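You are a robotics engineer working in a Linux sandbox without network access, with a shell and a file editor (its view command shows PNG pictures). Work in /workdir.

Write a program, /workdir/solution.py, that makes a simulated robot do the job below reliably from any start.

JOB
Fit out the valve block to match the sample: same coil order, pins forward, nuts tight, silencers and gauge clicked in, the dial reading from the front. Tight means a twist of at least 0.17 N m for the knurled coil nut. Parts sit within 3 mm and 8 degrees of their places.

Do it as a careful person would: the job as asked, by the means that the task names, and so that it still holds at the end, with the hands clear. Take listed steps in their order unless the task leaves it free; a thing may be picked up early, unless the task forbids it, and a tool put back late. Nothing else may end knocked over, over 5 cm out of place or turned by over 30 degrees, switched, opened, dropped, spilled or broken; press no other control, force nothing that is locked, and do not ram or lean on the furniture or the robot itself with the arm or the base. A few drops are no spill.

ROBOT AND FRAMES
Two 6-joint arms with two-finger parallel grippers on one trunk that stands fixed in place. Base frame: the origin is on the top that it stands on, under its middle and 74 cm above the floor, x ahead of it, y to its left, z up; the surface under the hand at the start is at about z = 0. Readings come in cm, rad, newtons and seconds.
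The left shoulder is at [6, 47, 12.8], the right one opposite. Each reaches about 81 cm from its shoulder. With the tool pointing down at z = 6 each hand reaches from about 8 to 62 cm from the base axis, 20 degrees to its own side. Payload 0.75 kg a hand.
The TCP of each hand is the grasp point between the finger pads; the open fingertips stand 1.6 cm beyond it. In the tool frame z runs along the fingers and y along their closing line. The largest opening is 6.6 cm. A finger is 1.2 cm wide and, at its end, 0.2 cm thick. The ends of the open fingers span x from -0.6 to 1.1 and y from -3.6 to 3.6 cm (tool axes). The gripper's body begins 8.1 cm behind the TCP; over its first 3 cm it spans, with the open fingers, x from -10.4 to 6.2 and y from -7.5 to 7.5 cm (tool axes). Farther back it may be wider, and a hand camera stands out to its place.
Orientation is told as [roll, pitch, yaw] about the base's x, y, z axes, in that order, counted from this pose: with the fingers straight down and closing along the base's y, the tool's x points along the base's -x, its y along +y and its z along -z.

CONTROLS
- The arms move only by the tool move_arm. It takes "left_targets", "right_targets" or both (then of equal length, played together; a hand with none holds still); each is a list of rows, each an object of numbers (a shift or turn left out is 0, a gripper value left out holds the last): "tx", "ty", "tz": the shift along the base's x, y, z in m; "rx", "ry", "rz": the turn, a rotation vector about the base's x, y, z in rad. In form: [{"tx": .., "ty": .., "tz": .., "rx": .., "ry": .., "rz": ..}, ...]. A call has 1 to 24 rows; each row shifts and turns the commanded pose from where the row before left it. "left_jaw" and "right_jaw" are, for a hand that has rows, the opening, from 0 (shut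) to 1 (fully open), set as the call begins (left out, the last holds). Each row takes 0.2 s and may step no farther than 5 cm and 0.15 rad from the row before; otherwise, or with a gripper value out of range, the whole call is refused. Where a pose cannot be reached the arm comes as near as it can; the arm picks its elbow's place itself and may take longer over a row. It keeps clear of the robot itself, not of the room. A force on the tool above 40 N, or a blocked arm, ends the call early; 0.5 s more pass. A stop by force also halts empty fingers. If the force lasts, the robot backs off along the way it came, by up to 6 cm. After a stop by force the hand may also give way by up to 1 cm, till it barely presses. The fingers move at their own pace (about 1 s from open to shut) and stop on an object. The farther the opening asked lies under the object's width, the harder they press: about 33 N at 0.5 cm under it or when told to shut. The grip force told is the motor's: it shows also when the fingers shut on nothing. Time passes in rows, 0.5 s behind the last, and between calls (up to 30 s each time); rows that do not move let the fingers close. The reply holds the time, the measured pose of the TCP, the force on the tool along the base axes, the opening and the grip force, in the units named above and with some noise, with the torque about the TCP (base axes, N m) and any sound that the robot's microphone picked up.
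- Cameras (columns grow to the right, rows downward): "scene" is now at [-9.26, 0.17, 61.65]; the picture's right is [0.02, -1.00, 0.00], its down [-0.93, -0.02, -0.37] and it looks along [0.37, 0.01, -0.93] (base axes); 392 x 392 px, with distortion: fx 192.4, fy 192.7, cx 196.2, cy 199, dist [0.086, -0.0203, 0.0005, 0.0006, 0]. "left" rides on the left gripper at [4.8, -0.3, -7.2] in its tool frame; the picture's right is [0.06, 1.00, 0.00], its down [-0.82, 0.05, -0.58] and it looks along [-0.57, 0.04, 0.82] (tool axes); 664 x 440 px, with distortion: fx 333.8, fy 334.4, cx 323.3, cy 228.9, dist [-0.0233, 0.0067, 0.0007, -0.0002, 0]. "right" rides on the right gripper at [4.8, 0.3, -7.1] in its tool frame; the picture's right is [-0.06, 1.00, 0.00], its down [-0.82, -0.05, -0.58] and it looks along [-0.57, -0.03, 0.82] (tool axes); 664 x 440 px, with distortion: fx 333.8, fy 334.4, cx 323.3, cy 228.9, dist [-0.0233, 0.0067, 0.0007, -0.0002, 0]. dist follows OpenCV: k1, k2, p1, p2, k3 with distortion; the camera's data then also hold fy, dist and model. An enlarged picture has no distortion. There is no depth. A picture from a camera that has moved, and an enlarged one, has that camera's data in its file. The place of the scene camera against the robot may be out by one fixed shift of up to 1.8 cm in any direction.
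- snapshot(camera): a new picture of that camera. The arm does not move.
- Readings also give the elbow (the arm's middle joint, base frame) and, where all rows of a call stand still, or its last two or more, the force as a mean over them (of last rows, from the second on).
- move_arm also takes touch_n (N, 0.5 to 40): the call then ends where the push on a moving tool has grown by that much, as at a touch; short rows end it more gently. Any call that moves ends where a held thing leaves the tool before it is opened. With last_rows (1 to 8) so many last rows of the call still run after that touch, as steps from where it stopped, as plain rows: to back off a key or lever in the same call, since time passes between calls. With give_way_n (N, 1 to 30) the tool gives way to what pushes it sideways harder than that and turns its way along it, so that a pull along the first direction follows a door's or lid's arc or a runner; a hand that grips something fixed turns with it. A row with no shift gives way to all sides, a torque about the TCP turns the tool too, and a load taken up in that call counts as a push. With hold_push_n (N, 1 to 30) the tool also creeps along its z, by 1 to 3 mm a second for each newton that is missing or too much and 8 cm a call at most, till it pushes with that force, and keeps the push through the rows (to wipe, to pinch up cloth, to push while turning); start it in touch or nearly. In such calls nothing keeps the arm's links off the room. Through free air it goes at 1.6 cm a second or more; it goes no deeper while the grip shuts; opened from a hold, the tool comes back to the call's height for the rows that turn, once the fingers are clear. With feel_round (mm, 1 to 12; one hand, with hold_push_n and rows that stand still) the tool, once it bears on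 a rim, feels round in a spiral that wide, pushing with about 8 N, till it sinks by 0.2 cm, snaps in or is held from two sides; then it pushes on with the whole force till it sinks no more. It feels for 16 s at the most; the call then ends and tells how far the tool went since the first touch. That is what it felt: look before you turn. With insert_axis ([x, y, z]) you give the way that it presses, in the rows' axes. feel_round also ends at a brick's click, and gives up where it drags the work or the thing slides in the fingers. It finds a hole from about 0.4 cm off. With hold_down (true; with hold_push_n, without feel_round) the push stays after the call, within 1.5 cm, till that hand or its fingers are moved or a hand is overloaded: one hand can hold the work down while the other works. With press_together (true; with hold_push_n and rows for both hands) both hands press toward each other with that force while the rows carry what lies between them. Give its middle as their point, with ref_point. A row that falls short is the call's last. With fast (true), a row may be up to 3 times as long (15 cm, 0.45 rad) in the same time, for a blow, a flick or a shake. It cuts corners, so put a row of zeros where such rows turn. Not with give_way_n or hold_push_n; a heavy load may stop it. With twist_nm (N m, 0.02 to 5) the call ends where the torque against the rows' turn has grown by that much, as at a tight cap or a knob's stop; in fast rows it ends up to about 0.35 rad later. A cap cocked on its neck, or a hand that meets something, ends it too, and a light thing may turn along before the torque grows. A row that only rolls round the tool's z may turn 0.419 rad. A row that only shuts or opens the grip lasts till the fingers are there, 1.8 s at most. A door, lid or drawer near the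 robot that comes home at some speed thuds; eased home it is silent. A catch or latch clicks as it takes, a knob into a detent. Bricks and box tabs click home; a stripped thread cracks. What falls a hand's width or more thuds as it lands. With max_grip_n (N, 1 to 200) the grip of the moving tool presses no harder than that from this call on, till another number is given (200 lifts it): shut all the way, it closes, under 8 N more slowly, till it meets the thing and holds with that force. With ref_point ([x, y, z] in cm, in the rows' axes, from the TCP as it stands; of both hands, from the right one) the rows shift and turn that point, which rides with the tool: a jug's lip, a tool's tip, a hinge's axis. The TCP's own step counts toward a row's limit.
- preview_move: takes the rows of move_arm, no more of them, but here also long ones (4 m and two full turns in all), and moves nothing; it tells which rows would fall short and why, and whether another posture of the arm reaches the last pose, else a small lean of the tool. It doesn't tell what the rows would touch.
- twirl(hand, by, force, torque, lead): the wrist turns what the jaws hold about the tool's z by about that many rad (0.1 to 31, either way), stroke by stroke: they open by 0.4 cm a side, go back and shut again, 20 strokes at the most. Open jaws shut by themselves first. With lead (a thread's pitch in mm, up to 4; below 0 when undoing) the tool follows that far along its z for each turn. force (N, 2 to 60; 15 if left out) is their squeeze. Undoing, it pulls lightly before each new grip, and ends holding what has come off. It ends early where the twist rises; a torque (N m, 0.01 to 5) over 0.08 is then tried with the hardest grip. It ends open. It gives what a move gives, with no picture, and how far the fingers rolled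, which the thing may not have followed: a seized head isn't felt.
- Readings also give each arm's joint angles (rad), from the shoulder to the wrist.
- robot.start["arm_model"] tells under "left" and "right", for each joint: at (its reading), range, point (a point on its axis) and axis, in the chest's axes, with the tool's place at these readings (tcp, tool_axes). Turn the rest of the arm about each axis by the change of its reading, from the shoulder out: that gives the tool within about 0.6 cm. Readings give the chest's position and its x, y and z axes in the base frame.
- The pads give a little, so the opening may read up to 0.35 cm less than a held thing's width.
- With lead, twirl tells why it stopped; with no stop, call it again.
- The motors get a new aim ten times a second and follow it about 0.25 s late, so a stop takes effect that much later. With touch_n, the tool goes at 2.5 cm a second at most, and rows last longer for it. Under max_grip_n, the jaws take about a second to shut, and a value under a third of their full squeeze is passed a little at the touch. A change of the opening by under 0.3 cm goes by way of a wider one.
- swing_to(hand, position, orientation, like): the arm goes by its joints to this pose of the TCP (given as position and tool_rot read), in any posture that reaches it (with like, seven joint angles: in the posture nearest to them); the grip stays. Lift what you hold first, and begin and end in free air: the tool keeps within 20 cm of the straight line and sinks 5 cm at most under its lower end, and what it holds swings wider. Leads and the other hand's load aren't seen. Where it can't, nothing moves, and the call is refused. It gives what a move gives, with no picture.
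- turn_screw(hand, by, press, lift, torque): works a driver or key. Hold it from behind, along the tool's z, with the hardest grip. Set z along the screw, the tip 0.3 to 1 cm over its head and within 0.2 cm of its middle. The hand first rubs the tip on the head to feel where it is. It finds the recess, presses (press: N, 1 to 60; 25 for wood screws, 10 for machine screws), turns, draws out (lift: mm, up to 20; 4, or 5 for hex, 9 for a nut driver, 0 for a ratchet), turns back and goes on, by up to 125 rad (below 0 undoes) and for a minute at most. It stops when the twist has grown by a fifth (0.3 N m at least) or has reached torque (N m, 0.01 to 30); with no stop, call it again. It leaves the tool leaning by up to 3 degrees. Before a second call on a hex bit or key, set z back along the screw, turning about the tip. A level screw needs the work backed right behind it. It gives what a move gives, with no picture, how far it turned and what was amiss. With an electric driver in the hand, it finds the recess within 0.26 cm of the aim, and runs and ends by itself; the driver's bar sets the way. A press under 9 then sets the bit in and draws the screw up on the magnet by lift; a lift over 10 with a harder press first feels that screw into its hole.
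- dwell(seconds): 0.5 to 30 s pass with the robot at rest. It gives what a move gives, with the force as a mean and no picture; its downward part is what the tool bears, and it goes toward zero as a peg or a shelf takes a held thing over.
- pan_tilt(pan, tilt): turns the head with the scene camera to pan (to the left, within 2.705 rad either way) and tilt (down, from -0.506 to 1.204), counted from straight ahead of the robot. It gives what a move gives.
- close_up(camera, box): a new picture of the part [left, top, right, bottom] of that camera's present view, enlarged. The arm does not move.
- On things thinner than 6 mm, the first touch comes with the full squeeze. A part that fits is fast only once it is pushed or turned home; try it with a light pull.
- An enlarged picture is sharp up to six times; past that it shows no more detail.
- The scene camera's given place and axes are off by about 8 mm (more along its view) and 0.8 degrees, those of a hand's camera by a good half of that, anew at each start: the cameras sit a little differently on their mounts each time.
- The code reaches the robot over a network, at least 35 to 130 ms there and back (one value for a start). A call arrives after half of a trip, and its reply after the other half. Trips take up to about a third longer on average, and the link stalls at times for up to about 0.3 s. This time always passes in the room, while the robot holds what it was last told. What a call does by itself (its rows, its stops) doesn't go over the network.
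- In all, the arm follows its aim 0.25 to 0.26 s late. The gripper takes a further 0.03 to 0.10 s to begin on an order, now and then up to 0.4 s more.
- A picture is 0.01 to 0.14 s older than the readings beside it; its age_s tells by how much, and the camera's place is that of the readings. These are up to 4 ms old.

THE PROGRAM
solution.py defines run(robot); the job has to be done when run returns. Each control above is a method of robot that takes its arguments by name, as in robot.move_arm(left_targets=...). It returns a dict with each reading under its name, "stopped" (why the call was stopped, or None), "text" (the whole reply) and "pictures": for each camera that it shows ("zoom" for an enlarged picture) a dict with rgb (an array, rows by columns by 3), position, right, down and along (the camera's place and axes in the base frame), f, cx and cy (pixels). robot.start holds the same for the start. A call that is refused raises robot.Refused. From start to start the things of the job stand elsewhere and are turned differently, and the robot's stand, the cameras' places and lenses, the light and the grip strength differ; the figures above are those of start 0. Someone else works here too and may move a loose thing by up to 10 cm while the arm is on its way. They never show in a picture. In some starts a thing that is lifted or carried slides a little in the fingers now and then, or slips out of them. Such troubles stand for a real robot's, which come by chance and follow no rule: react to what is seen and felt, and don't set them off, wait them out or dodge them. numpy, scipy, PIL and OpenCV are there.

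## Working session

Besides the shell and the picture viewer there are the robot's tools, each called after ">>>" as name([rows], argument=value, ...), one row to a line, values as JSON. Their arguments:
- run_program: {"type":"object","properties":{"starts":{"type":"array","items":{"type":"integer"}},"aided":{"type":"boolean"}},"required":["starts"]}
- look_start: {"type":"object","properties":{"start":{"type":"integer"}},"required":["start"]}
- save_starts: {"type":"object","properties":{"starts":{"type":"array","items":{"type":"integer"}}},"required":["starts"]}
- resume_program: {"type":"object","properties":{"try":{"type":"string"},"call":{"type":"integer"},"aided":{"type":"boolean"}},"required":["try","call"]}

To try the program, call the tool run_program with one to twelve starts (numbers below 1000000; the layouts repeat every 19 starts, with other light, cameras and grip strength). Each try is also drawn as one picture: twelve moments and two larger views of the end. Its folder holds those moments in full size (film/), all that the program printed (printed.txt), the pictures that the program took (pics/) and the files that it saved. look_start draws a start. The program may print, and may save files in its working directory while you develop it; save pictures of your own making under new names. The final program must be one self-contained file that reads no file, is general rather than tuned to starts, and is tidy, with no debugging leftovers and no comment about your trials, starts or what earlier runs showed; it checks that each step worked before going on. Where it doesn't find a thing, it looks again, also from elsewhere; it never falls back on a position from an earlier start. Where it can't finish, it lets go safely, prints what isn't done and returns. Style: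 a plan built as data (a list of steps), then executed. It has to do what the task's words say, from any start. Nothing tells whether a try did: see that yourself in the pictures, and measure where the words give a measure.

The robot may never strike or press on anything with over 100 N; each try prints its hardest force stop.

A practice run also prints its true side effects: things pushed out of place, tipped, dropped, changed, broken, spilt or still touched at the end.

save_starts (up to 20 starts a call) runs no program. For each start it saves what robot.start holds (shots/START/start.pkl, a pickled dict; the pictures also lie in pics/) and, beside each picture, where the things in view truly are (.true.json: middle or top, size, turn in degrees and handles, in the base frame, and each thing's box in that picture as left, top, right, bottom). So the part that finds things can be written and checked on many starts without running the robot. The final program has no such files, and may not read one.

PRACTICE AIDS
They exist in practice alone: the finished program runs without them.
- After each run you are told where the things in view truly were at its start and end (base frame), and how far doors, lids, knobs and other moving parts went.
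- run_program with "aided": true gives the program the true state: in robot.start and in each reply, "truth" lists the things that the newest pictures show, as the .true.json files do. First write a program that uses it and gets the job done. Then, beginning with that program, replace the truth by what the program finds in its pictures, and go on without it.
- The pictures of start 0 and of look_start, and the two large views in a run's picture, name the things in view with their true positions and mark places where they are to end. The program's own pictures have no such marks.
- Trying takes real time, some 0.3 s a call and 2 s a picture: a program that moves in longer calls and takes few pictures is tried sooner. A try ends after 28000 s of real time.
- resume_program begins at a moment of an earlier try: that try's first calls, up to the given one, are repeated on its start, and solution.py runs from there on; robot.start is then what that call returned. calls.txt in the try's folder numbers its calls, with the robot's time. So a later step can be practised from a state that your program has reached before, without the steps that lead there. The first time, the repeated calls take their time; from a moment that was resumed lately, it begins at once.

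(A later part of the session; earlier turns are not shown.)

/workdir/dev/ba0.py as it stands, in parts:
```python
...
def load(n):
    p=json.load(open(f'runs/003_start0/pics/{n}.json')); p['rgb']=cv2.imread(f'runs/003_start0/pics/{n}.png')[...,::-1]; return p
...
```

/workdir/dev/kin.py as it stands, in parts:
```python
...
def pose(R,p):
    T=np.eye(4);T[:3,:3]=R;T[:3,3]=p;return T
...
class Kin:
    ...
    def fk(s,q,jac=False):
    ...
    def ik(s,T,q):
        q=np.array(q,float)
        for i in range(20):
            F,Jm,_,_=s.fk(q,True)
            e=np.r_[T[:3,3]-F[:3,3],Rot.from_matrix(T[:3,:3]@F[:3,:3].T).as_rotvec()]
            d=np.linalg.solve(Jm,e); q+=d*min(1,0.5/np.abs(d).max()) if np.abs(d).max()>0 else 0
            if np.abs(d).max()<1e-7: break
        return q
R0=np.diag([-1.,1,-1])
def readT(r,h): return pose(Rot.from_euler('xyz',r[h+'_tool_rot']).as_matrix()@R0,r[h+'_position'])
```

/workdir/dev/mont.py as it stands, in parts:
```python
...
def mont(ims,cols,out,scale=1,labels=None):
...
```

```bash
cd /workdir; grep -v "^right\|^left\|^chest\|^head\|^clock" runs/005_start0/printed.txt | tr -s ' ' | cut -c1-190
```

```text
swing 3.1 cmd [0. 0. 0. 0. 0. 0.] e [ 3.5 3.2 16. -1.9 5.4 -3.3] tau [-0.22, 0.55, 2.28, -0.1, 1.68, -0.01] [25.68, 5.38, 14.38] [-2.7, 6.9, -1.0] None
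still 4.3 cmd [0. 0. 0. 0. 0. 0.] e [ 3. 4. 14.7 -1. 4.1 -3.9] tau [-0.02, 0.5, 2.35, -0.05, 1.77, 0.0] [25.71, 5.33, 14.38] [-3.3, 7.1, -0.9] None
j0 5.5 cmd [2.5 0. 0. 0. 0. 0. ] e [ 0.4 6.3 12.2 -1. 4.4 -4.1] tau [-0.19, 0.31, 1.97, -0.1, 1.58, -0.01] [25.74, 5.28, 14.35] [-2.5, 6.3, -0.4] None
j0 6.7 cmd [5. 0. 0. 0. 0. 0.] e [-2.1 6.6 11.7 -0.9 4.5 2. ] tau [-0.15, 0.47, 1.69, -0.1, 1.18, -0.02] [25.74, 5.27, 14.35] [-2.0, 5.1, -1.0] None
j0 7.9 cmd [7.5 0. 0. 0. 0. 0. ] e [-2.3 5.2 13.5 0. 2.3 2.1] tau [-0.33, 0.2, 1.27, -0.11, 1.01, -0.01] [25.63, 5.22, 14.36] [-1.2, 4.3, -0.3] None
j0 9.1 cmd [10. 0. 0. 0. 0. 0.] e [-1.1 5.5 12.8 -0.9 2.4 1.9] tau [0.07, 0.53, 1.78, 0.08, 1.13, -0.0] [25.5, 5.14, 14.37] [-2.6, 5.2, -1.4] None
j0 10.2 cmd [12.5 0. 0. 0. 0. 0. ] e [-0.2 6. 12.3 -1.8 1.9 2.5] tau [0.41, 0.07, 1.45, 0.22, 1.2, -0.0] [25.38, 5.06, 14.36] [-3.1, 4.6, -0.1] None
j0 11.4 cmd [15. 0. 0. 0. 0. 0.] e [-2.6 7.3 11.3 0. 2.5 2.3] tau [-0.04, 0.42, 2.0, 0.0, 1.39, 0.0] [25.35, 5.03, 14.33] [-2.8, 6.3, -1.1] None
j0 12.6 cmd [10. 0. 0. 0. 0. 0.] e [ 3.1 7.1 11.5 -1.8 1.6 3.2] tau [0.25, 0.22, 0.94, 0.13, 0.63, -0.02] [25.36, 5.02, 14.33] [-1.8, 2.7, -0.6] None
j0 13.8 cmd [5. 0. 0. 0. 0. 0.] e [ 4.4 7.6 11. -1.9 1.5 0.6] tau [0.22, 0.06, 0.66, 0.12, 0.54, 0.02] [25.52, 5.08, 14.32] [-1.5, 2.0, -0.1] None
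j0 15.0 cmd [0. 0. 0. 0. 0. 0.] e [ 6.2 7.2 11. -1.8 1.9 1.4] tau [-0.01, 0.2, 0.91, 0.04, 0.64, -0.0] [25.65, 5.15, 14.34] [-1.3, 2.8, -0.5] None
j0 16.2 cmd [-2.5 0. 0. 0. 0. 0. ] e [ 5.2 8.5 9.9 -1.8 1.7 0.9] tau [-0.03, -0.22, 0.71, 0.02, 0.7, -0.0] [25.81, 5.19, 14.31] [-1.4, 3.1, 0.4] None
j0 17.4 cmd [-5. 0. 0. 0. 0. 0.] e [ 5.7 8.1 10.3 -1.8 1.8 0.9] tau [0.08, -0.46, -0.02, 0.09, 0.27, 0.01] [25.89, 5.24, 14.32] [-0.6, 0.8, 1.1] None
j0 18.6 cmd [-7.5 0. 0. 0. 0. 0. ] e [ 4.3 8.8 9.2 -1.9 2.2 0. ] tau [0.1, -0.03, 0.69, 0.06, 0.61, -0.04] [26.06, 5.3, 14.32] [-1.3, 2.4, 0.1] None
j0 19.8 cmd [-10. 0. 0. 0. 0. 0.] e [ 5.4 9. 10.3 -1.8 0.9 2.5] tau [-0.12, -0.03, 0.39, 0.01, 0.42, 0.01] [26.12, 5.33, 14.28] [-0.4, 1.4, 0.3] None
j0 20.9 cmd [-12.5 0. 0. 0. 0. 0. ] e [ 3.7 9.3 8.4 -1.8 2.5 2.4] tau [-0.3, 0.5, 1.13, -0.07, 0.68, -0.02] [26.3, 5.4, 14.32] [-0.8, 3.2, -1.1] None
j0 22.1 cmd [-15. 0. 0. 0. 0. 0.] e [ 4.7 9.8 7.6 -1.8 2.7 1.8] tau [0.24, -0.08, 0.33, 0.16, 0.33, 0.03] [26.37, 5.42, 14.32] [-1.2, 1.1, 0.2] None
j0 23.3 cmd [0. 0. 0. 0. 0. 0.] e [-0.9 9.4 8.6 -1.8 2.2 1.3] tau [0.0, -0.08, 0.58, 0.01, 0.55, 0.02] [25.97, 5.24, 14.31] [-1.1, 2.2, 0.2] None
j1 24.5 cmd [0. 7.5 0. 0. 0. 0. ] e [-1.3 7.7 9.6 -0.8 2.4 1.7] tau [0.2, 0.37, 1.88, 0.05, 1.14, 0.0] [25.96, 5.26, 14.01] [-3.4, 6.1, -1.5] None
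j1 25.7 cmd [ 0. 15. 0. 0. 0. 0.] e [-1.8 -0.4 11.6 0. -2.9 1.1] tau [-0.24, -1.07, -0.54, -0.16, 0.28, -0.01] [25.99, 5.21, 13.98] [0.4, 0.4, 2.8] None
j1 26.9 cmd [ 0. 22.5 0. 0. 0. 0. ] e [-1. 3.4 11.5 1.2 -2.5 2.6] tau [-0.31, -0.44, 1.16, -0.13, 1.04, 0.01] [25.94, 5.18, 13.46] [-2.0, 5.7, 0.5] None
j1 28.1 cmd [ 0. 30. 0. 0. 0. 0.] e [-0.7 -2.1 14.4 -0.6 -8.3 3.1] tau [0.31, -1.05, -0.59, 0.17, 0.24, 0.02] [25.98, 5.15, 13.28] [-0.6, -0.4, 2.8] None
j1 29.3 cmd [ 0. 37.5 0. 0. 0. 0. ] e [-0.9 3.1 12.1 -0.2 -3.1 2.7] tau [-0.42, 0.19, 1.03, -0.19, 0.76, -0.01] [25.96, 5.19, 12.76] [-0.7, 3.6, -0.3] None
j1 30.4 cmd [ 0. 45. 0. 0. 0. 0.] e [-0.8 0.8 13.1 1.7 -3.9 2.3] tau [0.19, -0.27, 0.46, 0.01, 0.6, -0.02] [25.92, 5.18, 12.49] [-1.3, 1.9, 0.9] None
j1 31.6 cmd [ 0. 30. 0. 0. 0. 0.] e [-0.7 16.3 9. 1.2 2.8 1.4] tau [-0.29, 1.22, 2.18, -0.12, 0.96, 0.01] [25.91, 5.21, 12.59] [-2.1, 5.8, -3.1] None
j1 32.8 cmd [ 0. 15. 0. 0. 0. 0.] e [-0.6 30.6 9. -0.1 1.7 1.8] tau [-0.18, 1.09, 0.18, -0.06, -0.53, -0.0] [25.94, 5.2, 12.62] [1.1, -1.4, -2.7] None
j1 34.0 cmd [0. 0. 0. 0. 0. 0.] e [-1. 28. 9.5 0.4 -0.8 2.7] tau [0.03, 0.14, -1.79, 0.11, -1.38, 0.01] [25.96, 5.17, 13.42] [3.3, -7.1, 0.2] None
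j1 35.2 cmd [ 0. -7.5 0. 0. 0. 0. ] e [-0.8 27.7 10.9 -0.3 -2.5 1.1] tau [0.02, -0.16, -2.38, -0.05, -1.64, -0.02] [25.96, 5.18, 13.74] [4.1, -8.6, 1.1] None
j1 36.4 cmd [ 0. -15. 0. 0. 0. 0.] e [-0.7 30.4 8. 0.5 1.2 1.1] tau [0.05, 0.55, -1.78, 0.01, -1.59, 0.04] [25.94, 5.18, 14.05] [3.6, -8.0, -0.6] None
j1 37.6 cmd [ 0. -22.5 0. 0. 0. 0. ] e [-0.4 31.2 10.1 -0.1 0. 1.6] tau [-0.17, 0.39, -1.16, -0.14, -1.14, -0.02] [25.92, 5.21, 14.3] [2.8, -4.9, -0.7] None
j1 38.8 cmd [ 0. -30. 0. 0. 0. 0.] e [-0.3 32.6 10.8 -0.6 -0.4 1.7] tau [-0.17, 0.94, -0.69, -0.12, -1.16, -0.02] [25.92, 5.23, 14.56] [2.5, -4.3, -2.2] None
j1 40.0 cmd [ 0. -37.5 0. 0. 0. 0. ] e [-0.4 30.2 11.4 -0.4 -0.9 0.6] tau [-0.11, 1.28, -0.65, -0.1, -1.28, -0.02] [25.91, 5.25, 15.0] [2.7, -5.0, -2.8] None
j1 41.1 cmd [ 0. -45. 0. 0. 0. 0.] e [-1. 30.6 9.3 0.3 -0.3 -0.1] tau [0.02, 0.48, -1.23, -0.03, -1.3, 0.03] [25.93, 5.24, 15.39] [2.5, -5.5, -0.9] None
j1 42.3 cmd [0. 0. 0. 0. 0. 0.] e [-0.7 -1.1 11.1 0.6 -4.2 1.3] tau [-0.05, -1.0, -0.4, -0.02, 0.35, 0.01] [25.94, 5.17, 14.72] [-0.2, 0.6, 2.6] None
j2 43.5 cmd [0. 0. 4.5 0. 0. 0. ] e [-0. 5.2 8.3 -0.5 -0.5 2. ] tau [-0.18, -0.43, 0.31, -0.04, 0.39, 0.04] [25.89, 5.26, 14.38] [-0.8, 2.4, 0.6] None
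j2 44.7 cmd [0. 0. 9. 0. 0. 0.] e [-0.1 4.8 9.5 -0. -2.3 1.8] tau [-0.05, -1.05, -1.39, -0.06, -0.46, -0.04] [25.84, 5.35, 14.23] [1.5, -2.7, 2.7] None
j2 45.9 cmd [ 0. 0. 13.5 0. 0. 0. ] e [-0.6 4.9 10.7 1.9 -4.9 1. ] tau [-0.02, -0.35, 0.18, -0.07, 0.19, 0.02] [25.79, 5.42, 14.06] [-0.8, 1.7, 0.3] None
j2 47.1 cmd [ 0. 0. 18. 0. 0. 0.] e [-0.1 6.2 7.5 1.5 -2.3 1.5] tau [0.02, -0.74, -1.18, -0.04, -0.48, 0.01] [25.74, 5.49, 13.96] [1.2, -2.7, 1.9] None
j2 48.3 cmd [ 0. 0. 22.5 0. 0. 0. ] e [-0.2 5.9 8.6 -0.6 -3.1 1.6] tau [-0.15, -1.28, -1.24, -0.02, -0.21, -0.03] [25.73, 5.62, 13.81] [1.2, -1.6, 3.2] None
j2 49.5 cmd [ 0. 0. 27. 0. 0. 0.] e [-0.3 5.1 7.4 1.2 -4.7 1.3] tau [0.38, -0.71, -1.21, 0.09, -0.73, -0.04] [25.68, 5.65, 13.75] [0.5, -2.8, 1.2] None
j2 50.7 cmd [ 0. 0. 18. 0. 0. 0.] e [ 0.2 6.1 15.7 0.3 -3.1 1.9] tau [-0.04, -0.3, -0.49, -0.0, -0.13, -0.01] [25.67, 5.66, 13.73] [0.7, -1.2, 1.0] None
j2 51.8 cmd [0. 0. 9. 0. 0. 0.] e [-0.7 7.1 17.9 1.6 -0.1 0.8] tau [-0.27, 0.89, 2.25, -0.17, 1.3, 0.0] [25.73, 5.57, 13.88] [-2.4, 6.4, -2.2] None
j2 53.0 cmd [0. 0. 0. 0. 0. 0.] e [-0.5 5.5 19.8 0. -2.1 1.4] tau [0.0, 0.56, 1.92, -0.06, 1.24, -0.05] [25.84, 5.39, 14.16] [-2.6, 5.7, -1.4] None
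j2 54.2 cmd [ 0. 0. -4.5 0. 0. 0. ] e [-0.1 6. 18.4 -0.1 -1.1 1.8] tau [0.27, 0.22, 1.75, 0.01, 1.12, -0.02] [25.88, 5.27, 14.31] [-3.4, 5.9, -1.2] None
j2 55.4 cmd [ 0. 0. -9. 0. 0. 0.] e [-0.1 6. 22.6 0.4 -1.7 1.7] tau [0.07, 0.75, 1.75, -0.07, 1.1, -0.03] [25.88, 5.25, 14.32] [-2.2, 4.4, -1.5] None
j2 56.6 cmd [ 0. 0. -13.5 0. 0. 0. ] e [ 0.4 7.2 14.3 0.7 2.2 2.3] tau [0.3, 0.34, 0.81, 0.11, 0.55, 0.03] [25.95, 5.03, 14.64] [-1.6, 1.7, -0.6] None
j2 57.8 cmd [ 0. 0. -18. 0. 0. 0.] e [-0.3 6.4 18.5 2.4 -0.2 1.5] tau [0.21, 0.46, 1.24, 0.03, 0.84, 0.01] [25.97, 4.98, 14.69] [-2.0, 3.1, -0.9] None
j2 59.0 cmd [ 0. 0. -22.5 0. 0. 0. ] e [-0.7 7.6 15.7 2.8 2.8 1. ] tau [0.37, 0.78, 2.1, 0.12, 1.18, 0.0] [26.03, 4.88, 14.85] [-3.6, 5.7, -2.3] None
j2 60.1 cmd [ 0. 0. -27. 0. 0. 0.] e [-0.4 8.4 17.2 1.8 2.2 1.4] tau [-0.23, 0.75, 2.12, -0.16, 1.3, -0.02] [26.07, 4.81, 14.9] [-2.4, 6.3, -2.0] None
j2 61.3 cmd [0. 0. 0. 0. 0. 0.] e [-0.5 7.6 3.2 2. 1.2 0.2] tau [-0.35, -0.81, -0.98, -0.14, -0.34, -0.0] [25.95, 5.07, 14.55] [1.5, -1.4, 1.9] None
j3 62.5 cmd [0. 0. 0. 5. 0. 0.] e [-0.2 7.9 7.2 -2.9 1.4 1.5] tau [0.05, -0.74, -0.57, -0.01, -0.01, 0.01] [25.89, 5.15, 14.42] [0.1, -0.5, 1.8] None
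j3 63.7 cmd [ 0. 0. 0. 10. 0. 0.] e [-0.3 8.6 7.5 -2.8 1.6 2.8] tau [0.22, -0.55, -0.75, 0.01, -0.26, -0.05] [25.8, 5.12, 14.38] [0.4, -1.7, 1.4] None
j3 64.9 cmd [ 0. 0. 0. 15. 0. 0.] e [-0.4 7. 9.1 -2. 1.1 0.9] tau [-0.68, -0.59, -0.55, -0.37, -0.04, 0.01] [25.69, 5.1, 14.41] [1.7, -0.2, 1.6] None
j3 66.1 cmd [ 0. 0. 0. 20. 0. 0.] e [ 0.2 7. 10.4 -3.4 -0.8 2.1] tau [0.35, -0.58, -0.97, 0.09, -0.42, -0.01] [25.6, 5.05, 14.37] [0.4, -2.6, 1.5] None
j3 67.3 cmd [ 0. 0. 0. 25. 0. 0.] e [ 0. 7.1 10.2 -4.3 0. 2.4] tau [-0.12, -0.05, -0.03, -0.13, -0.07, -0.06] [25.53, 5.03, 14.37] [0.3, 0.3, -0.1] None
j3 68.5 cmd [ 0. 0. 0. 30. 0. 0.] e [-0.3 8.7 8.6 -3.9 2.7 1.4] tau [0.1, -0.19, -0.09, -0.03, -0.01, -0.04] [25.44, 5.0, 14.35] [-0.2, 0.1, 0.3] None
j3 69.7 cmd [ 0. 0. 0. 20. 0. 0.] e [-0.3 8.7 8.9 6.1 2.4 1.4] tau [-0.23, -0.49, -1.14, -0.03, -0.53, 0.03] [25.44, 5.0, 14.34] [1.9, -3.1, 1.6] None
j3 70.9 cmd [ 0. 0. 0. 10. 0. 0.] e [-0.2 8.1 14.1 4.9 0.3 1.8] tau [0.02, 0.27, 1.4, 0.08, 0.83, 0.02] [25.6, 5.17, 14.21] [-2.3, 4.7, -1.2] None
j3 72.0 cmd [0. 0. 0. 0. 0. 0.] e [ 0.1 8.3 13.5 2.7 0.6 1.7] tau [0.29, -0.24, -0.82, 0.19, -0.37, 0.01] [25.81, 5.26, 14.22] [0.7, -3.0, 1.1] None
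j3 73.2 cmd [ 0. 0. 0. -5. 0. 0.] e [ 0.2 7. 15.7 0.5 -1.6 2.7] tau [0.02, -0.55, -0.87, 0.04, -0.27, -0.0] [25.93, 5.33, 14.21] [1.0, -2.2, 1.7] None
j3 74.4 cmd [ 0. 0. 0. -10. 0. 0.] e [ 0.6 8.4 13.9 4.6 0.6 3.2] tau [-0.37, -0.62, -0.95, -0.09, -0.31, -0.0] [25.93, 5.33, 14.2] [1.8, -1.9, 1.8] None
j3 75.6 cmd [ 0. 0. 0. -15. 0. 0.] e [-0.1 7.9 15.8 4.6 -2. 1.3] tau [-0.36, -0.51, -0.11, -0.12, 0.28, 0.01] [26.05, 5.38, 14.17] [0.4, 0.9, 1.4] None
j3 76.8 cmd [ 0. 0. 0. -20. 0. 0.] e [ 0.7 8. 15.3 1.5 -1. 3.1] tau [0.34, -0.02, -0.38, 0.21, -0.25, -0.0] [26.16, 5.44, 14.18] [0.0, -1.7, 0.2] None
j3 78.0 cmd [ 0. 0. 0. -25. 0. 0.] e [ 0.6 8.5 14.5 6.5 -0.7 3. ] tau [-0.06, 0.3, 0.83, 0.07, 0.48, -0.01] [26.17, 5.43, 14.18] [-1.0, 2.4, -0.8] None
j3 79.2 cmd [ 0. 0. 0. -30. 0. 0.] e [ 0.5 8.9 13.9 6.1 -0.9 1.7] tau [0.29, 0.02, -0.01, 0.19, -0.01, -0.0] [26.28, 5.46, 14.18] [-0.5, -0.4, 0.0] None
j3 80.3 cmd [0. 0. 0. 0. 0. 0.] e [ 0.7 8.7 13.7 0. -1.4 2.6] tau [-0.09, 0.81, 1.99, -0.11, 1.02, 0.0] [25.85, 5.24, 14.19] [-2.5, 5.7, -2.4] None
j4 81.5 cmd [0. 0. 0. 0. 3. 0.] e [ 0.8 9.1 13.2 0. -4.2 2.7] tau [0.08, -0.02, 0.14, -0.07, 0.15, -0.05] [25.85, 5.23, 14.19] [-0.3, 0.5, 0.1] None
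j4 82.7 cmd [0. 0. 0. 0. 6. 0.] e [ 0.7 8.8 13.9 0. -7.7 2.6] tau [0.09, -0.75, -1.36, -0.01, -0.65, 0.0] [25.85, 5.24, 14.18] [1.4, -3.4, 1.9] None
j4 83.9 cmd [0. 0. 0. 0. 9. 0.] e [ 0.6 8.7 15.8 -2.1 -5.8 2.7] tau [-0.09, 0.03, 0.52, 0.08, 0.28, 0.01] [25.83, 5.39, 14.13] [-0.8, 2.1, -0.5] None
j4 85.1 cmd [ 0. 0. 0. 0. 12. 0.] e [ 0.6 8.7 15.8 -2.1 -8.8 2.7] tau [-0.34, 0.37, 0.77, -0.08, 0.28, 0.01] [25.83, 5.39, 14.13] [-0.4, 2.5, -1.3] None
j4 86.3 cmd [ 0. 0. 0. 0. 15. 0.] e [ 1. 8.4 16.3 -2.1 -12. 3.1] tau [-0.82, 0.42, -0.03, -0.26, -0.38, 0.05] [25.81, 5.39, 14.13] [1.9, -0.1, -1.3] None
j4 87.5 cmd [ 0. 0. 0. 0. 18. 0.] e [ 0.9 8.7 14.8 -1.4 -1.2 2.7] tau [-0.18, 0.69, 1.47, -0.16, 0.66, -0.03] [25.7, 5.6, 14.17] [-1.5, 4.2, -2.1] None
j4 88.6 cmd [ 0. 0. 0. 0. 12. 0.] e [ 0.5 8.2 15.2 -0.5 3.1 2.3] tau [0.07, -0.15, 0.19, -0.06, 0.39, -0.04] [25.71, 5.58, 14.18] [-0.4, 0.7, 0.8] None
j4 89.8 cmd [0. 0. 0. 0. 6. 0.] e [ 0.2 8. 15.5 0.3 7.2 1.9] tau [0.27, -0.01, 1.31, 0.08, 1.23, -0.02] [25.72, 5.55, 14.18] [-2.6, 4.2, 0.4] None
j4 91.0 cmd [0. 0. 0. 0. 0. 0.] e [ 1.2 9. 14.7 -1.7 -1.3 3.3] tau [-0.11, -0.07, -0.25, 0.0, 0.0, 0.02] [25.85, 5.27, 14.15] [0.7, -1.0, 0.7] None
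j4 92.2 cmd [ 0. 0. 0. 0. -3. 0.] e [ 0.9 8. 16.2 -0.9 -0.6 2.9] tau [-0.2, -0.0, 0.81, -0.01, 0.71, -0.02] [25.85, 5.26, 14.15] [-0.9, 3.0, 0.1] None
j4 93.4 cmd [ 0. 0. 0. 0. -6. 0.] e [ 0.4 8. 16.4 -0.1 -1.9 2.4] tau [0.2, -0.41, -0.58, 0.02, -0.09, -0.01] [25.89, 5.19, 14.14] [0.3, -1.6, 1.4] None
j4 94.6 cmd [ 0. 0. 0. 0. -9. 0.] e [ 0.5 8.3 15.7 -0.1 1.6 2.5] tau [-0.24, 0.24, 1.24, -0.18, 0.85, -0.01] [25.89, 5.18, 14.15] [-1.4, 4.2, -0.7] None
j4 95.8 cmd [ 0. 0. 0. 0. -12. 0.] e [ 0.7 8.9 14.7 -0.1 5. 2.6] tau [0.08, -0.28, 0.05, -0.01, 0.32, -0.01] [25.89, 5.16, 14.15] [-0.4, 0.5, 1.0] None
j4 96.9 cmd [ 0. 0. 0. 0. -15. 0.] e [ 1.5 9.5 11. 0.4 10.1 3.4] tau [0.22, 0.43, 1.92, 0.0, 1.36, -0.01] [25.87, 5.1, 14.23] [-3.2, 5.7, -1.0] None
j4 98.1 cmd [ 0. 0. 0. 0. -18. 0.] e [ 1. 7.9 13.5 0.3 7.7 2.9] tau [0.33, 0.08, 1.4, 0.05, 1.19, -0.03] [25.91, 5.07, 14.23] [-2.8, 4.4, 0.0] None
j4 99.3 cmd [0. 0. 0. 0. 0. 0.] e [ 0.9 8.5 13.3 -2.3 -5.2 3.1] tau [0.1, -0.3, -0.09, 0.08, -0.1, -0.01] [25.92, 5.18, 14.21] [-0.5, 0.6, 0.1] None
j5 100.5 cmd [0. 0. 0. 0. 0. 2.5] e [ 0.9 8.5 13.3 -2.3 -5.2 0.6] tau [0.21, 0.23, 0.49, 0.11, 0.16, -0.01] [25.92, 5.18, 14.21] [-1.1, 1.3, -0.9] None
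j5 101.7 cmd [0. 0. 0. 0. 0. 5.] e [ 1.1 9.1 12.3 -2.8 -4. -1.6] tau [-0.2, 0.42, 0.53, -0.06, 0.05, 0.0] [25.92, 5.18, 14.21] [-0.2, 1.4, -1.4] None
j5 102.9 cmd [0. 0. 0. 0. 0. 7.5] e [ 1.3 9.3 12.1 -3.1 -3. 3.1] tau [-0.16, -0.44, -0.93, -0.07, -0.46, -0.01] [25.91, 5.19, 14.21] [1.5, -2.3, 1.2] None
j5 104.1 cmd [ 0. 0. 0. 0. 0. 10.] e [ 1.3 9.4 12.3 -3.1 -3.3 0.6] tau [0.48, -0.54, -0.9, 0.23, -0.42, -0.02] [25.91, 5.19, 14.2] [0.1, -2.5, 1.3] None
j5 105.2 cmd [ 0. 0. 0. 0. 0. 12.5] e [ 1.4 9. 13.3 -3.1 -3.8 -1.8] tau [0.05, 0.33, -0.48, 0.02, -0.54, -0.05] [25.9, 5.2, 14.19] [1.2, -2.5, -0.6] None
j5 106.4 cmd [ 0. 0. 0. 0. 0. 15.] e [ 0.5 9. 13.7 -0.8 -4.2 -6.5] tau [0.02, -0.22, -0.66, -0.03, -0.4, -0.06] [25.9, 5.2, 14.18] [1.0, -1.9, 0.6] None
j5 107.6 cmd [ 0. 0. 0. 0. 0. 10.] e [ 0.6 8.5 14.4 -0.8 -4.5 -1.4] tau [-0.06, -0.49, -0.81, -0.01, -0.37, -0.0] [25.89, 5.21, 14.18] [1.0, -1.8, 1.2] None
j5 108.8 cmd [0. 0. 0. 0. 0. 5.] e [ 0.6 8.5 14.7 -0.8 -4.8 3.6] tau [-0.29, 0.08, -0.32, -0.08, -0.28, 0.01] [25.89, 5.21, 14.17] [1.2, -1.1, -0.1] None
j5 110.0 cmd [0. 0. 0. 0. 0. 0.] e [ 0.9 9.8 12.6 -1.7 -2.3 6.1] tau [-0.06, 0.4, 0.92, 0.02, 0.38, 0.02] [25.89, 5.21, 14.17] [-1.2, 2.7, -1.4] None
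j5 111.2 cmd [ 0. 0. 0. 0. 0. -2.5] e [ 0.9 9.8 12.4 -1.7 -2. 8.6] tau [-0.19, 0.3, 0.73, -0.04, 0.27, 0.05] [25.89, 5.21, 14.18] [-0.8, 2.4, -1.2] None
j5 112.4 cmd [ 0. 0. 0. 0. 0. -5.] e [ 1. 9.7 12.1 -1.8 -1.7 6.2] tau [-0.16, 0.32, 0.62, 0.03, 0.19, 0.03] [25.89, 5.21, 14.19] [-0.6, 1.9, -1.2] None
j5 113.6 cmd [ 0. 0. 0. 0. 0. -7.5] e [ 1.1 10. 11.4 -1.8 -1.2 8.7] tau [-0.29, 0.59, 0.91, -0.06, 0.28, -0.0] [25.89, 5.2, 14.2] [-0.5, 2.5, -1.8] None
j5 114.7 cmd [ 0. 0. 0. 0. 0. -10.] e [ 1.3 9.8 11.6 -1.9 -1.3 7.5] tau [-0.23, 0.0, 0.43, -0.07, 0.3, 0.04] [25.88, 5.2, 14.2] [-0.4, 1.8, -0.2] None
j5 115.9 cmd [ 0. 0. 0. 0. 0. -12.5] e [ 1.3 9.8 11.6 -1.9 -1.3 10. ] tau [-0.13, -0.28, 0.36, 0.0, 0.42, 0.01] [25.88, 5.2, 14.2] [-0.7, 2.1, 0.5] None
j5 117.1 cmd [ 0. 0. 0. 0. 0. -15.] e [ 1.2 9.6 12.4 -2. -1.8 9.4] tau [-0.01, -0.02, -0.71, 0.04, -0.54, 0.03] [25.88, 5.21, 14.19] [1.2, -2.6, 0.2] None
j5 118.3 cmd [0. 0. 0. 0. 0. 0.] e [ 1.2 9.6 12.4 -1.8 -1.8 1.3] tau [-0.72, 0.28, 0.53, -0.28, 0.26, -0.01] [25.88, 5.21, 14.19] [0.8, 2.0, -0.7] None
away 119.3 cmd [-15. -45. 27. -30. -18. -15.] e [ 1.7 27. 10.3 5.6 0.3 4. ] tau [0.31, 0.2, -2.35, 0.16, -1.82, 0.01] [26.74, 5.99, 14.73] [3.9, -9.3, 0.4] None
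ret 120.3 cmd [0. 0. 0. 0. 0. 0.] e [ 2. -0.2 22. -2.3 -5.1 2.2] tau [0.42, 0.43, 2.41, 0.13, 1.55, -0.01] [25.78, 5.36, 14.36] [-4.6, 7.6, -1.7] None
degauss 123.3 cmd [0. 0. 0. 0. 0. 0.] e [ 1.2 17.2 11.3 -0.3 0.1 0.1] tau [-0.26, -0.29, -1.7, -0.06, -1.1, 0.01] [25.85, 5.2, 13.87] [3.2, -5.5, 1.1] None
away 124.2 cmd [-15. -45. 27. -30. -18. -15.] e [ 4.1 27.9 3.8 2.1 8.6 7.8] tau [-0.03, 0.03, -2.25, 0.06, -1.66, 0.02] [26.7, 5.98, 14.88] [4.2, -8.3, 0.8] None
ret 125.2 cmd [0. 0. 0. 0. 0. 0.] e [-0.2 -0.7 21.1 -3.8 -3.3 -1.8] tau [-0.02, 0.54, 2.26, -0.07, 1.38, 0.0] [25.89, 5.43, 14.41] [-3.4, 7.2, -1.9] None
Traceback (most recent call last):
 File "solution.py", line 35, in run
 send('degauss',[q0+a*d for a in amp]+[q0]*2)
 ~~~~^^^^^^^^^^^^^^^^^^^^^^^^^^^^^^^^^^^^^^^^
 File "solution.py", line 20, in send
 r=robot.move_arm(left_targets=rows,**k); return note(tag,r)
Refused: row 2 steps farther than a row can; nothing moved
```

```bash
cd /workdir; cat > solution.py <<'EOF'
import sys; sys.path.insert(0,'/workdir/dev')
from kin import *
import pickle
np.set_printoptions(precision=1,suppress=True,linewidth=200)
def run(robot):
    h='left'; K=Kin(robot.start['arm_model'][h]); log=[]
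    st={}
    def note(tag,r,show=True):
        q=K.ik(readT(r,h),np.array(r[h+'_joint angles'])[J]); T,Jm,_,_=K.fk(q,True); Jm[:3]/=100
        tau=Jm.T@np.r_[r[h+'_wrist_force'],r[h+'_wrist_torque']]
        log.append((tag,r['clock'],st['qc'].copy(),q,tau,{k:v for k,v in r.items() if k!='pictures'})); st['q']=q; st['r']=r
        if show: print(tag,'e',(q-st['qc'])*1000,'tau',np.round(tau,2).tolist(),r[h+'_position'],r[h+'_wrist_force'],r[h+'_wrist_torque'],r['stopped'])
        return q
    def send(tag,qs,show=True,**k):
        rows=[];T=K.fk(st['qc'])
        for q in qs:
            N=K.fk(q); d=np.r_[(N[:3,3]-T[:3,3])/100,Rot.from_matrix(N[:3,:3]@T[:3,:3].T).as_rotvec()]
            rows.append(dict(zip(('tx','ty','tz','rx','ry','rz'),map(float,d)))); T=N
        st['qc']=np.array(qs[-1])
        r=robot.move_arm(left_targets=rows,**k); return note(tag,r,show)
    def swing(p):
        r=robot.swing_to(hand=h,position=p,orientation=[0,0,0])
        st['qc']=K.ik(pose(R0,p),np.array(r[h+'_joint angles'])[J]); st['q0']=st['qc'].copy(); note('swing',r)
    r=robot.move_arm(right_targets=[dict(ty=-0.04)]*6)
    swing([26,5,15])
    rng=np.random.default_rng(0)
    # random joint moves at several places: raw data for the friction model
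    for c in ([26,3,14],[15,25,8],[10,32,8],[35,10,14]):
        qb=K.ik(pose(R0,c),st['qc'])
        n=12; q0=st['qc'].copy(); send('far',[q0+(qb-q0)*k/n for k in range(1,n+1)]+[qb]*2,False)
        for i in range(45):
            amp=rng.choice([0.008,0.02,0.04])
            q=st['qc']+amp*rng.uniform(-1,1,6)*[.6,1.3,1,1,1,1]; q=q+0.25*(qb-q)
            n=int(rng.choice([1,2,4])); q0=st['qc'].copy()
            send('rnd%d'%n,[q0+(q-q0)*k/n for k in range(1,n+1)]+[q],False)
    swing([35,8,10]); 
    send('close',[st['q0']]*2,left_jaw=0)
    for z in [6,4,3,2.5,2,1.5,1,0.5,0,-0.5,-1,-1.5,-2,-2.5,-3,-4,-5]:
        q=K.ik(pose(R0,[35,8,z]),st['qc']); send('z%.1f'%z,[(q+st['qc'])/2,q,q,q])
        if abs(log[-1][5]['left_wrist_force'][2])>25: break
    for z in np.arange(z+1,6):
        q=K.ik(pose(R0,[35,8,z]),st['qc']); send('z%.1f'%z,[(q+st['qc'])/2,q,q,q])
    pickle.dump(log,open('log.pkl','wb'))
EOF
```

```text
(no output)
```

>>> run_program(starts=[0], aided=true)

```text
start 0: the program ran to its end; ended at 269 s after 202 calls; force stops 0; side effects: none; picture: runs/006_start0/film.png
truly, at the start (base frame, cm): green valve coil middle [16.2, 23.6, 2.3], turned -46.0 degrees; orange valve coil middle [19.1, 19.5, 2.3], turned -60.0 degrees; blue valve coil middle [13.1, 27.9, 2.3], turned -50.0 degrees; knurled coil nut middle [8.2, 24.4, 1.5], turned -54.0 degrees; knurled coil nut middle [11.2, 20.2, 1.5], turned -54.0 degrees; knurled coil nut middle [12.4, 15.7, 1.5], turned 4.0 degrees; silencer middle [26.7, -20.9, 3.2], turned -106.0 degrees; silencer middle [25.5, -25.2, 3.2], turned -106.0 degrees; pressure gauge middle [23.9, -31.0, 2.7], turned -106.0 degrees; kit board middle [24.6, -26.5, 1.1], turned -106.0 degrees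; kit board middle [13.7, 21.9, 0.4], turned -54.0 degrees; green parts bin middle [55.5, -33.0, 3.8], turned -88.0 degrees
truly, at the end (base frame, cm): green valve coil middle [16.2, 23.6, 2.3], turned -46.0 degrees; orange valve coil middle [19.1, 19.5, 2.3], turned -60.0 degrees; blue valve coil middle [13.1, 27.9, 2.3], turned -50.0 degrees; knurled coil nut middle [8.2, 24.4, 1.5], turned -54.0 degrees; knurled coil nut middle [11.2, 20.2, 1.5], turned -54.0 degrees; knurled coil nut middle [12.4, 15.7, 1.5], turned 4.0 degrees; silencer middle [26.7, -20.9, 3.2], turned -106.0 degrees; silencer middle [25.5, -25.2, 3.2], turned -106.0 degrees; pressure gauge middle [23.9, -31.0, 2.7], turned -106.0 degrees; kit board middle [13.7, 21.9, 0.4], turned -54.0 degrees; kit board middle [24.6, -26.5, 1.1], turned -106.0 degrees; green parts bin middle [55.5, -33.0, 3.8], turned -88.0 degrees
swing e [ 2.7  0.4 20.7  0.8  0.3 -1.5] tau [-0.2, 0.56, 2.26, -0.09, 1.66, -0.01] [25.66, 5.39, 14.37] [-2.7, 6.8, -1.0] [0.19, 0.09, -0.01] None
swing e [-0.3  0.3  6.6 -1.8  0.4  2.1] tau [-0.18, -0.96, -0.44, -0.0, 0.25, 0.03] [34.93, 8.18, 9.79] [0.1, 0.4, 2.4] [0.12, 0.16, 0.03] None
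close e [-0.9  5.8  8.1  1.5 -4.2  0.8] tau [0.03, -0.56, -0.21, 0.07, 0.14, -0.0] [34.92, 8.13, 9.48] [-0.3, 0.3, 1.3] [0.01, 0.08, 0.0] None
z6.0 e [-1.2  0.7  9.   1.1 -2.8  0.4] tau [-0.22, -0.8, -0.4, -0.01, 0.2, 0.01] [34.9, 8.2, 5.71] [0.4, 0.2, 2.1] [0.13, 0.19, 0.01] None
z4.0 e [-1.   2.8  7.1  1.1 -2.8  0.5] tau [-0.29, -1.26, -0.9, -0.03, -0.01, 0.05] [34.91, 8.17, 3.67] [1.0, -0.5, 2.8] [0.12, 0.15, 0.05] None
z3.0 e [-0.6  5.1  4.5 -0.2 -1.   1.5] tau [0.39, -0.77, -0.19, 0.22, 0.31, -0.0] [34.92, 8.16, 2.63] [-1.0, 0.0, 2.1] [0.1, 0.18, 0.0] None
z2.5 e [-1.   3.7  2.9  1.1  0.4  0.5] tau [-0.03, -1.27, -0.86, 0.04, 0.05, -0.0] [34.94, 8.13, 2.24] [0.6, -0.7, 2.9] [0.15, 0.18, 0.0] None
z2.0 e [-1.4  2.6  4.9  1.1 -0.5  0.1] tau [-0.15, -1.08, -0.62, -0.04, 0.14, 0.01] [34.93, 8.17, 1.74] [0.5, -0.2, 2.6] [0.18, 0.14, 0.01] None
z1.5 e [-0.7 -0.8 -0.7  1.1  8.5  0.8] tau [-0.15, -5.21, -2.1, 0.03, 0.83, 0.01] [34.93, 8.12, 1.56] [-1.2, 2.1, 12.0] [0.22, 0.27, 0.01] None
z1.0 e [ -0.5 -11.1  -0.9   0.5  14.7   0.3] tau [-0.23, -8.22, -3.24, 0.01, 1.32, -0.02] [34.93, 8.12, 1.56] [-2.1, 3.7, 18.9] [0.3, 0.38, -0.02] None
z0.5 e [ -0.9 -21.8  -0.1   1.3  20.3   0.5] tau [-0.21, -10.36, -3.1, 0.06, 2.35, -0.01] [34.93, 8.13, 1.56] [-5.1, 7.6, 24.6] [0.33, 0.44, -0.01] None
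z0.0 e [ -0.6 -31.7  -0.9   0.9  28.2   1. ] tau [-0.53, -14.02, -4.15, -0.06, 3.14, -0.06] [34.92, 8.13, 1.56] [-6.6, 10.9, 33.2] [0.39, 0.54, -0.06] None
z1.0 e [ -0.6 -16.1   7.8   0.9   3.9  -1. ] tau [0.3, -7.28, -1.71, 0.25, 1.79, -0.03] [34.92, 8.13, 1.57] [-5.6, 6.6, 17.2] [-0.04, 0.19, -0.03] None
z2.0 e [-1.   4.8  7.3  2.  -4.5  0.1] tau [0.07, -0.18, 1.6, 0.02, 1.13, -0.01] [34.89, 8.17, 1.57] [-4.1, 5.3, 1.5] [-0.17, -0.12, -0.01] None
z3.0 e [-1.3 18.8 11.8  2.1 -3.1 -0.4] tau [0.02, 1.05, 1.4, 0.02, 0.43, -0.01] [34.71, 8.43, 1.77] [-2.1, 2.8, -1.9] [-0.22, -0.13, -0.01] None
z4.0 e [-0.7 31.4 11.4  0.2 -2.9  0.8] tau [-0.27, 0.81, -0.3, -0.12, -0.7, -0.01] [34.66, 8.51, 2.17] [2.0, -1.7, -2.6] [-0.13, -0.1, -0.01] None
z5.0 e [-0.4 36.4 11.7  0.5 -1.7  0.9] tau [0.34, 2.29, 0.83, 0.12, -0.53, 0.01] [34.62, 8.53, 2.92] [0.2, -1.5, -5.5] [-0.16, -0.15, 0.01] None
```

```bash
cd /workdir; python3 -c "import matplotlib" ; cat > dev/plot.py <<'EOF'
import cv2,numpy as np
def scatter(series,xr,yr,W=420,H=300,title='',grid=(10,10),line=False):
    im=np.full((H,W,3),255,np.uint8)
    X=lambda x:int((x-xr[0])/(xr[1]-xr[0])*W);Y=lambda y:int(H-(y-yr[0])/(yr[1]-yr[0])*H)
    for g in np.arange(np.ceil(xr[0]/grid[0])*grid[0],xr[1],grid[0]): cv2.line(im,(X(g),0),(X(g),H),(120,)*3 if abs(g)<1e-9 else (225,)*3)
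    for g in np.arange(np.ceil(yr[0]/grid[1])*grid[1],yr[1],grid[1]):
        cv2.line(im,(0,Y(g)),(W,Y(g)),(120,)*3 if abs(g)<1e-9 else (225,)*3); cv2.putText(im,'%g'%g,(2,Y(g)-2),0,.35,(0,0,0))
    cols=[(255,0,0),(0,160,0),(0,0,255),(200,0,200),(0,150,200),(0,0,0)]
    for k,(x,y) in enumerate(series):
        for a,b in zip(x,y): cv2.circle(im,(X(a),Y(b)),2,cols[k%6],-1)
        if line: cv2.polylines(im,[np.int32([(X(a),Y(b)) for a,b in zip(x,y)])],False,cols[k%6])
    cv2.putText(im,title,(40,14),0,.5,(0,0,0)); cv2.rectangle(im,(0,0),(W-1,H-1),(0,0,0))
    return im
EOF
python3 - <<'EOF'
import sys; sys.path.insert(0,'dev')
from plot import *; from mont import mont; import pickle
L=pickle.load(open('runs/006_start0/log.pkl','rb'))
ims=[];ims2=[]
groups=[];
for a,b in zip(L,L[1:]):
    if b[0]=='far': groups.append([])
    if b[0].startswith('rnd'): groups[-1].append((a,b))
for j in range(6):
    ims.append(scatter([([1000*(b[2][j]-a[3][j]) for a,b in g],[1000*(b[3][j]-a[3][j]) for a,b in g]) for g in groups],(-60,60),(-50,50),600,450,'j%d: moved vs (cmd - qprev)'%j))
    ims2.append(scatter([([1000*(b[3][j]-a[3][j]) for a,b in g],[1000*(b[3][j]-b[2][j]) for a,b in g]) for g in groups],(-50,50),(-20,40),600,450,'j%d: e vs moved'%j,(10,5)))
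mont(ims2,3,'v/a.png')
EOF
```

```text
Traceback (most recent call last):
  File "<string>", line 1, in <module>
    import matplotlib
ModuleNotFoundError: No module named 'matplotlib'
```

View /workdir/v/a.png

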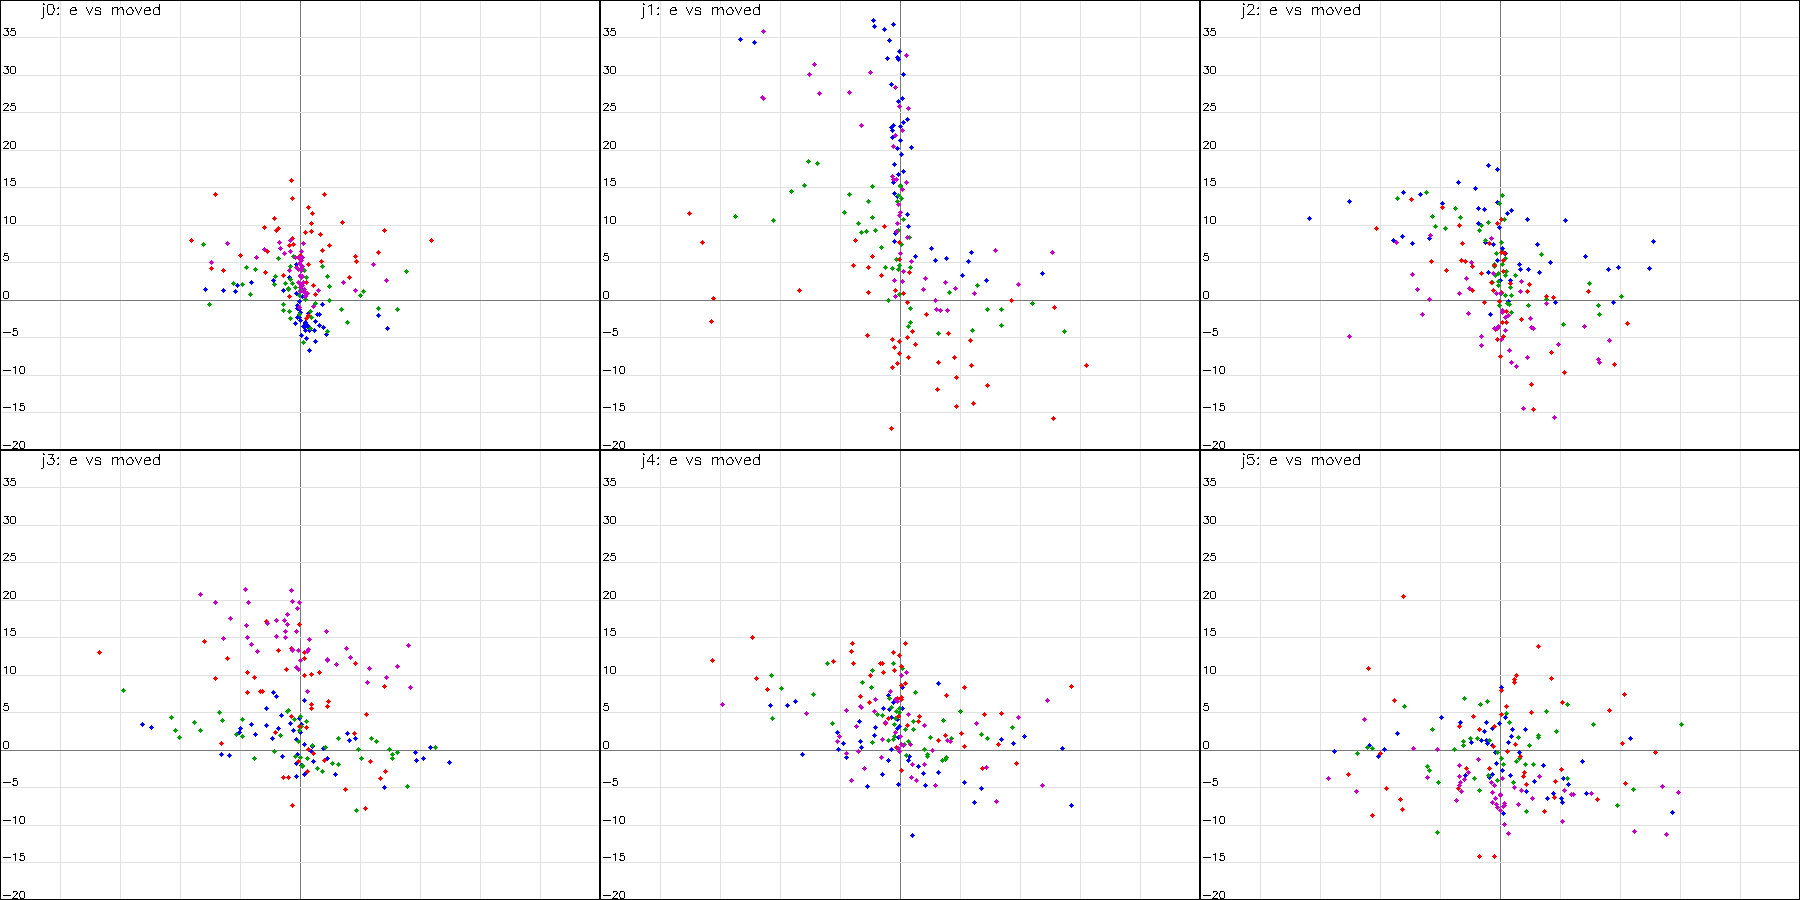

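```bash
cd /workdir; python3 - <<'EOF'
import sys; sys.path.insert(0,'dev')
from plot import *; from mont import mont; import pickle
from kin import *
L=[l for l in pickle.load(open('runs/006_start0/log.pkl','rb')) if l[0][:3] in('rnd','far')]
K=Kin(pickle.load(open('shots/0/start.pkl','rb'))['arm_model']['left'])
ims=[]
n=np.arange(len(L))
for j in range(6):
    ims.append(scatter([(n,[1000*(b[3][j]-b[2][j]) for b in L]),(n,[4*b[4][j] for b in L])],(0,len(L)),(-25,40),900,260,'j%d: e (blue), 4*tau (green)'%j,(46,10),True))
E=np.array([np.r_[10*(K.fk(b[3])[:3,3]-K.fk(b[2])[:3,3])] for b in L])
ims.append(scatter([(n,E[:,0]),(n,E[:,1]),(n,E[:,2]/3)],(0,len(L)),(-8,8),900,260,'xyz err mm',(46,2),True))
mont(ims,2,'v/a.png')
print(np.diff([l[1] for l in L])[:40], [l[0] for l in L[1:41]])
print(set(sum([[x for x in l[5]['text'].split('\n') if not x.startswith(('left_','right_','chest','head','clock','left joints'))] for l in L],[])))
EOF
```

```text
[1.2 1.6 1.6 1.  1.6 1.  1.2 1.7 1.2 1.2 1.2 1.6 1.2 1.6 1.5 1.2 1.6 1.2
 1.6 1.1 1.2 1.6 1.  1.2 1.6 1.6 0.9 1.2 1.  1.  1.  1.2 1.6 1.1 1.2 1.2
 1.6 1.6 1.2 1.6] ['rnd2', 'rnd4', 'rnd4', 'rnd1', 'rnd4', 'rnd1', 'rnd2', 'rnd4', 'rnd2', 'rnd2', 'rnd2', 'rnd4', 'rnd2', 'rnd4', 'rnd4', 'rnd2', 'rnd4', 'rnd1', 'rnd4', 'rnd2', 'rnd2', 'rnd4', 'rnd1', 'rnd2', 'rnd4', 'rnd4', 'rnd1', 'rnd2', 'rnd1', 'rnd1', 'rnd1', 'rnd2', 'rnd4', 'rnd2', 'rnd2', 'rnd2', 'rnd4', 'rnd4', 'rnd2', 'rnd4']
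{"left hand out of reach, approached as far as the arm can: row 2 (row 2: the arm would meet the robot's body; short by 0.4 cm and 0.017 rad)"}
```

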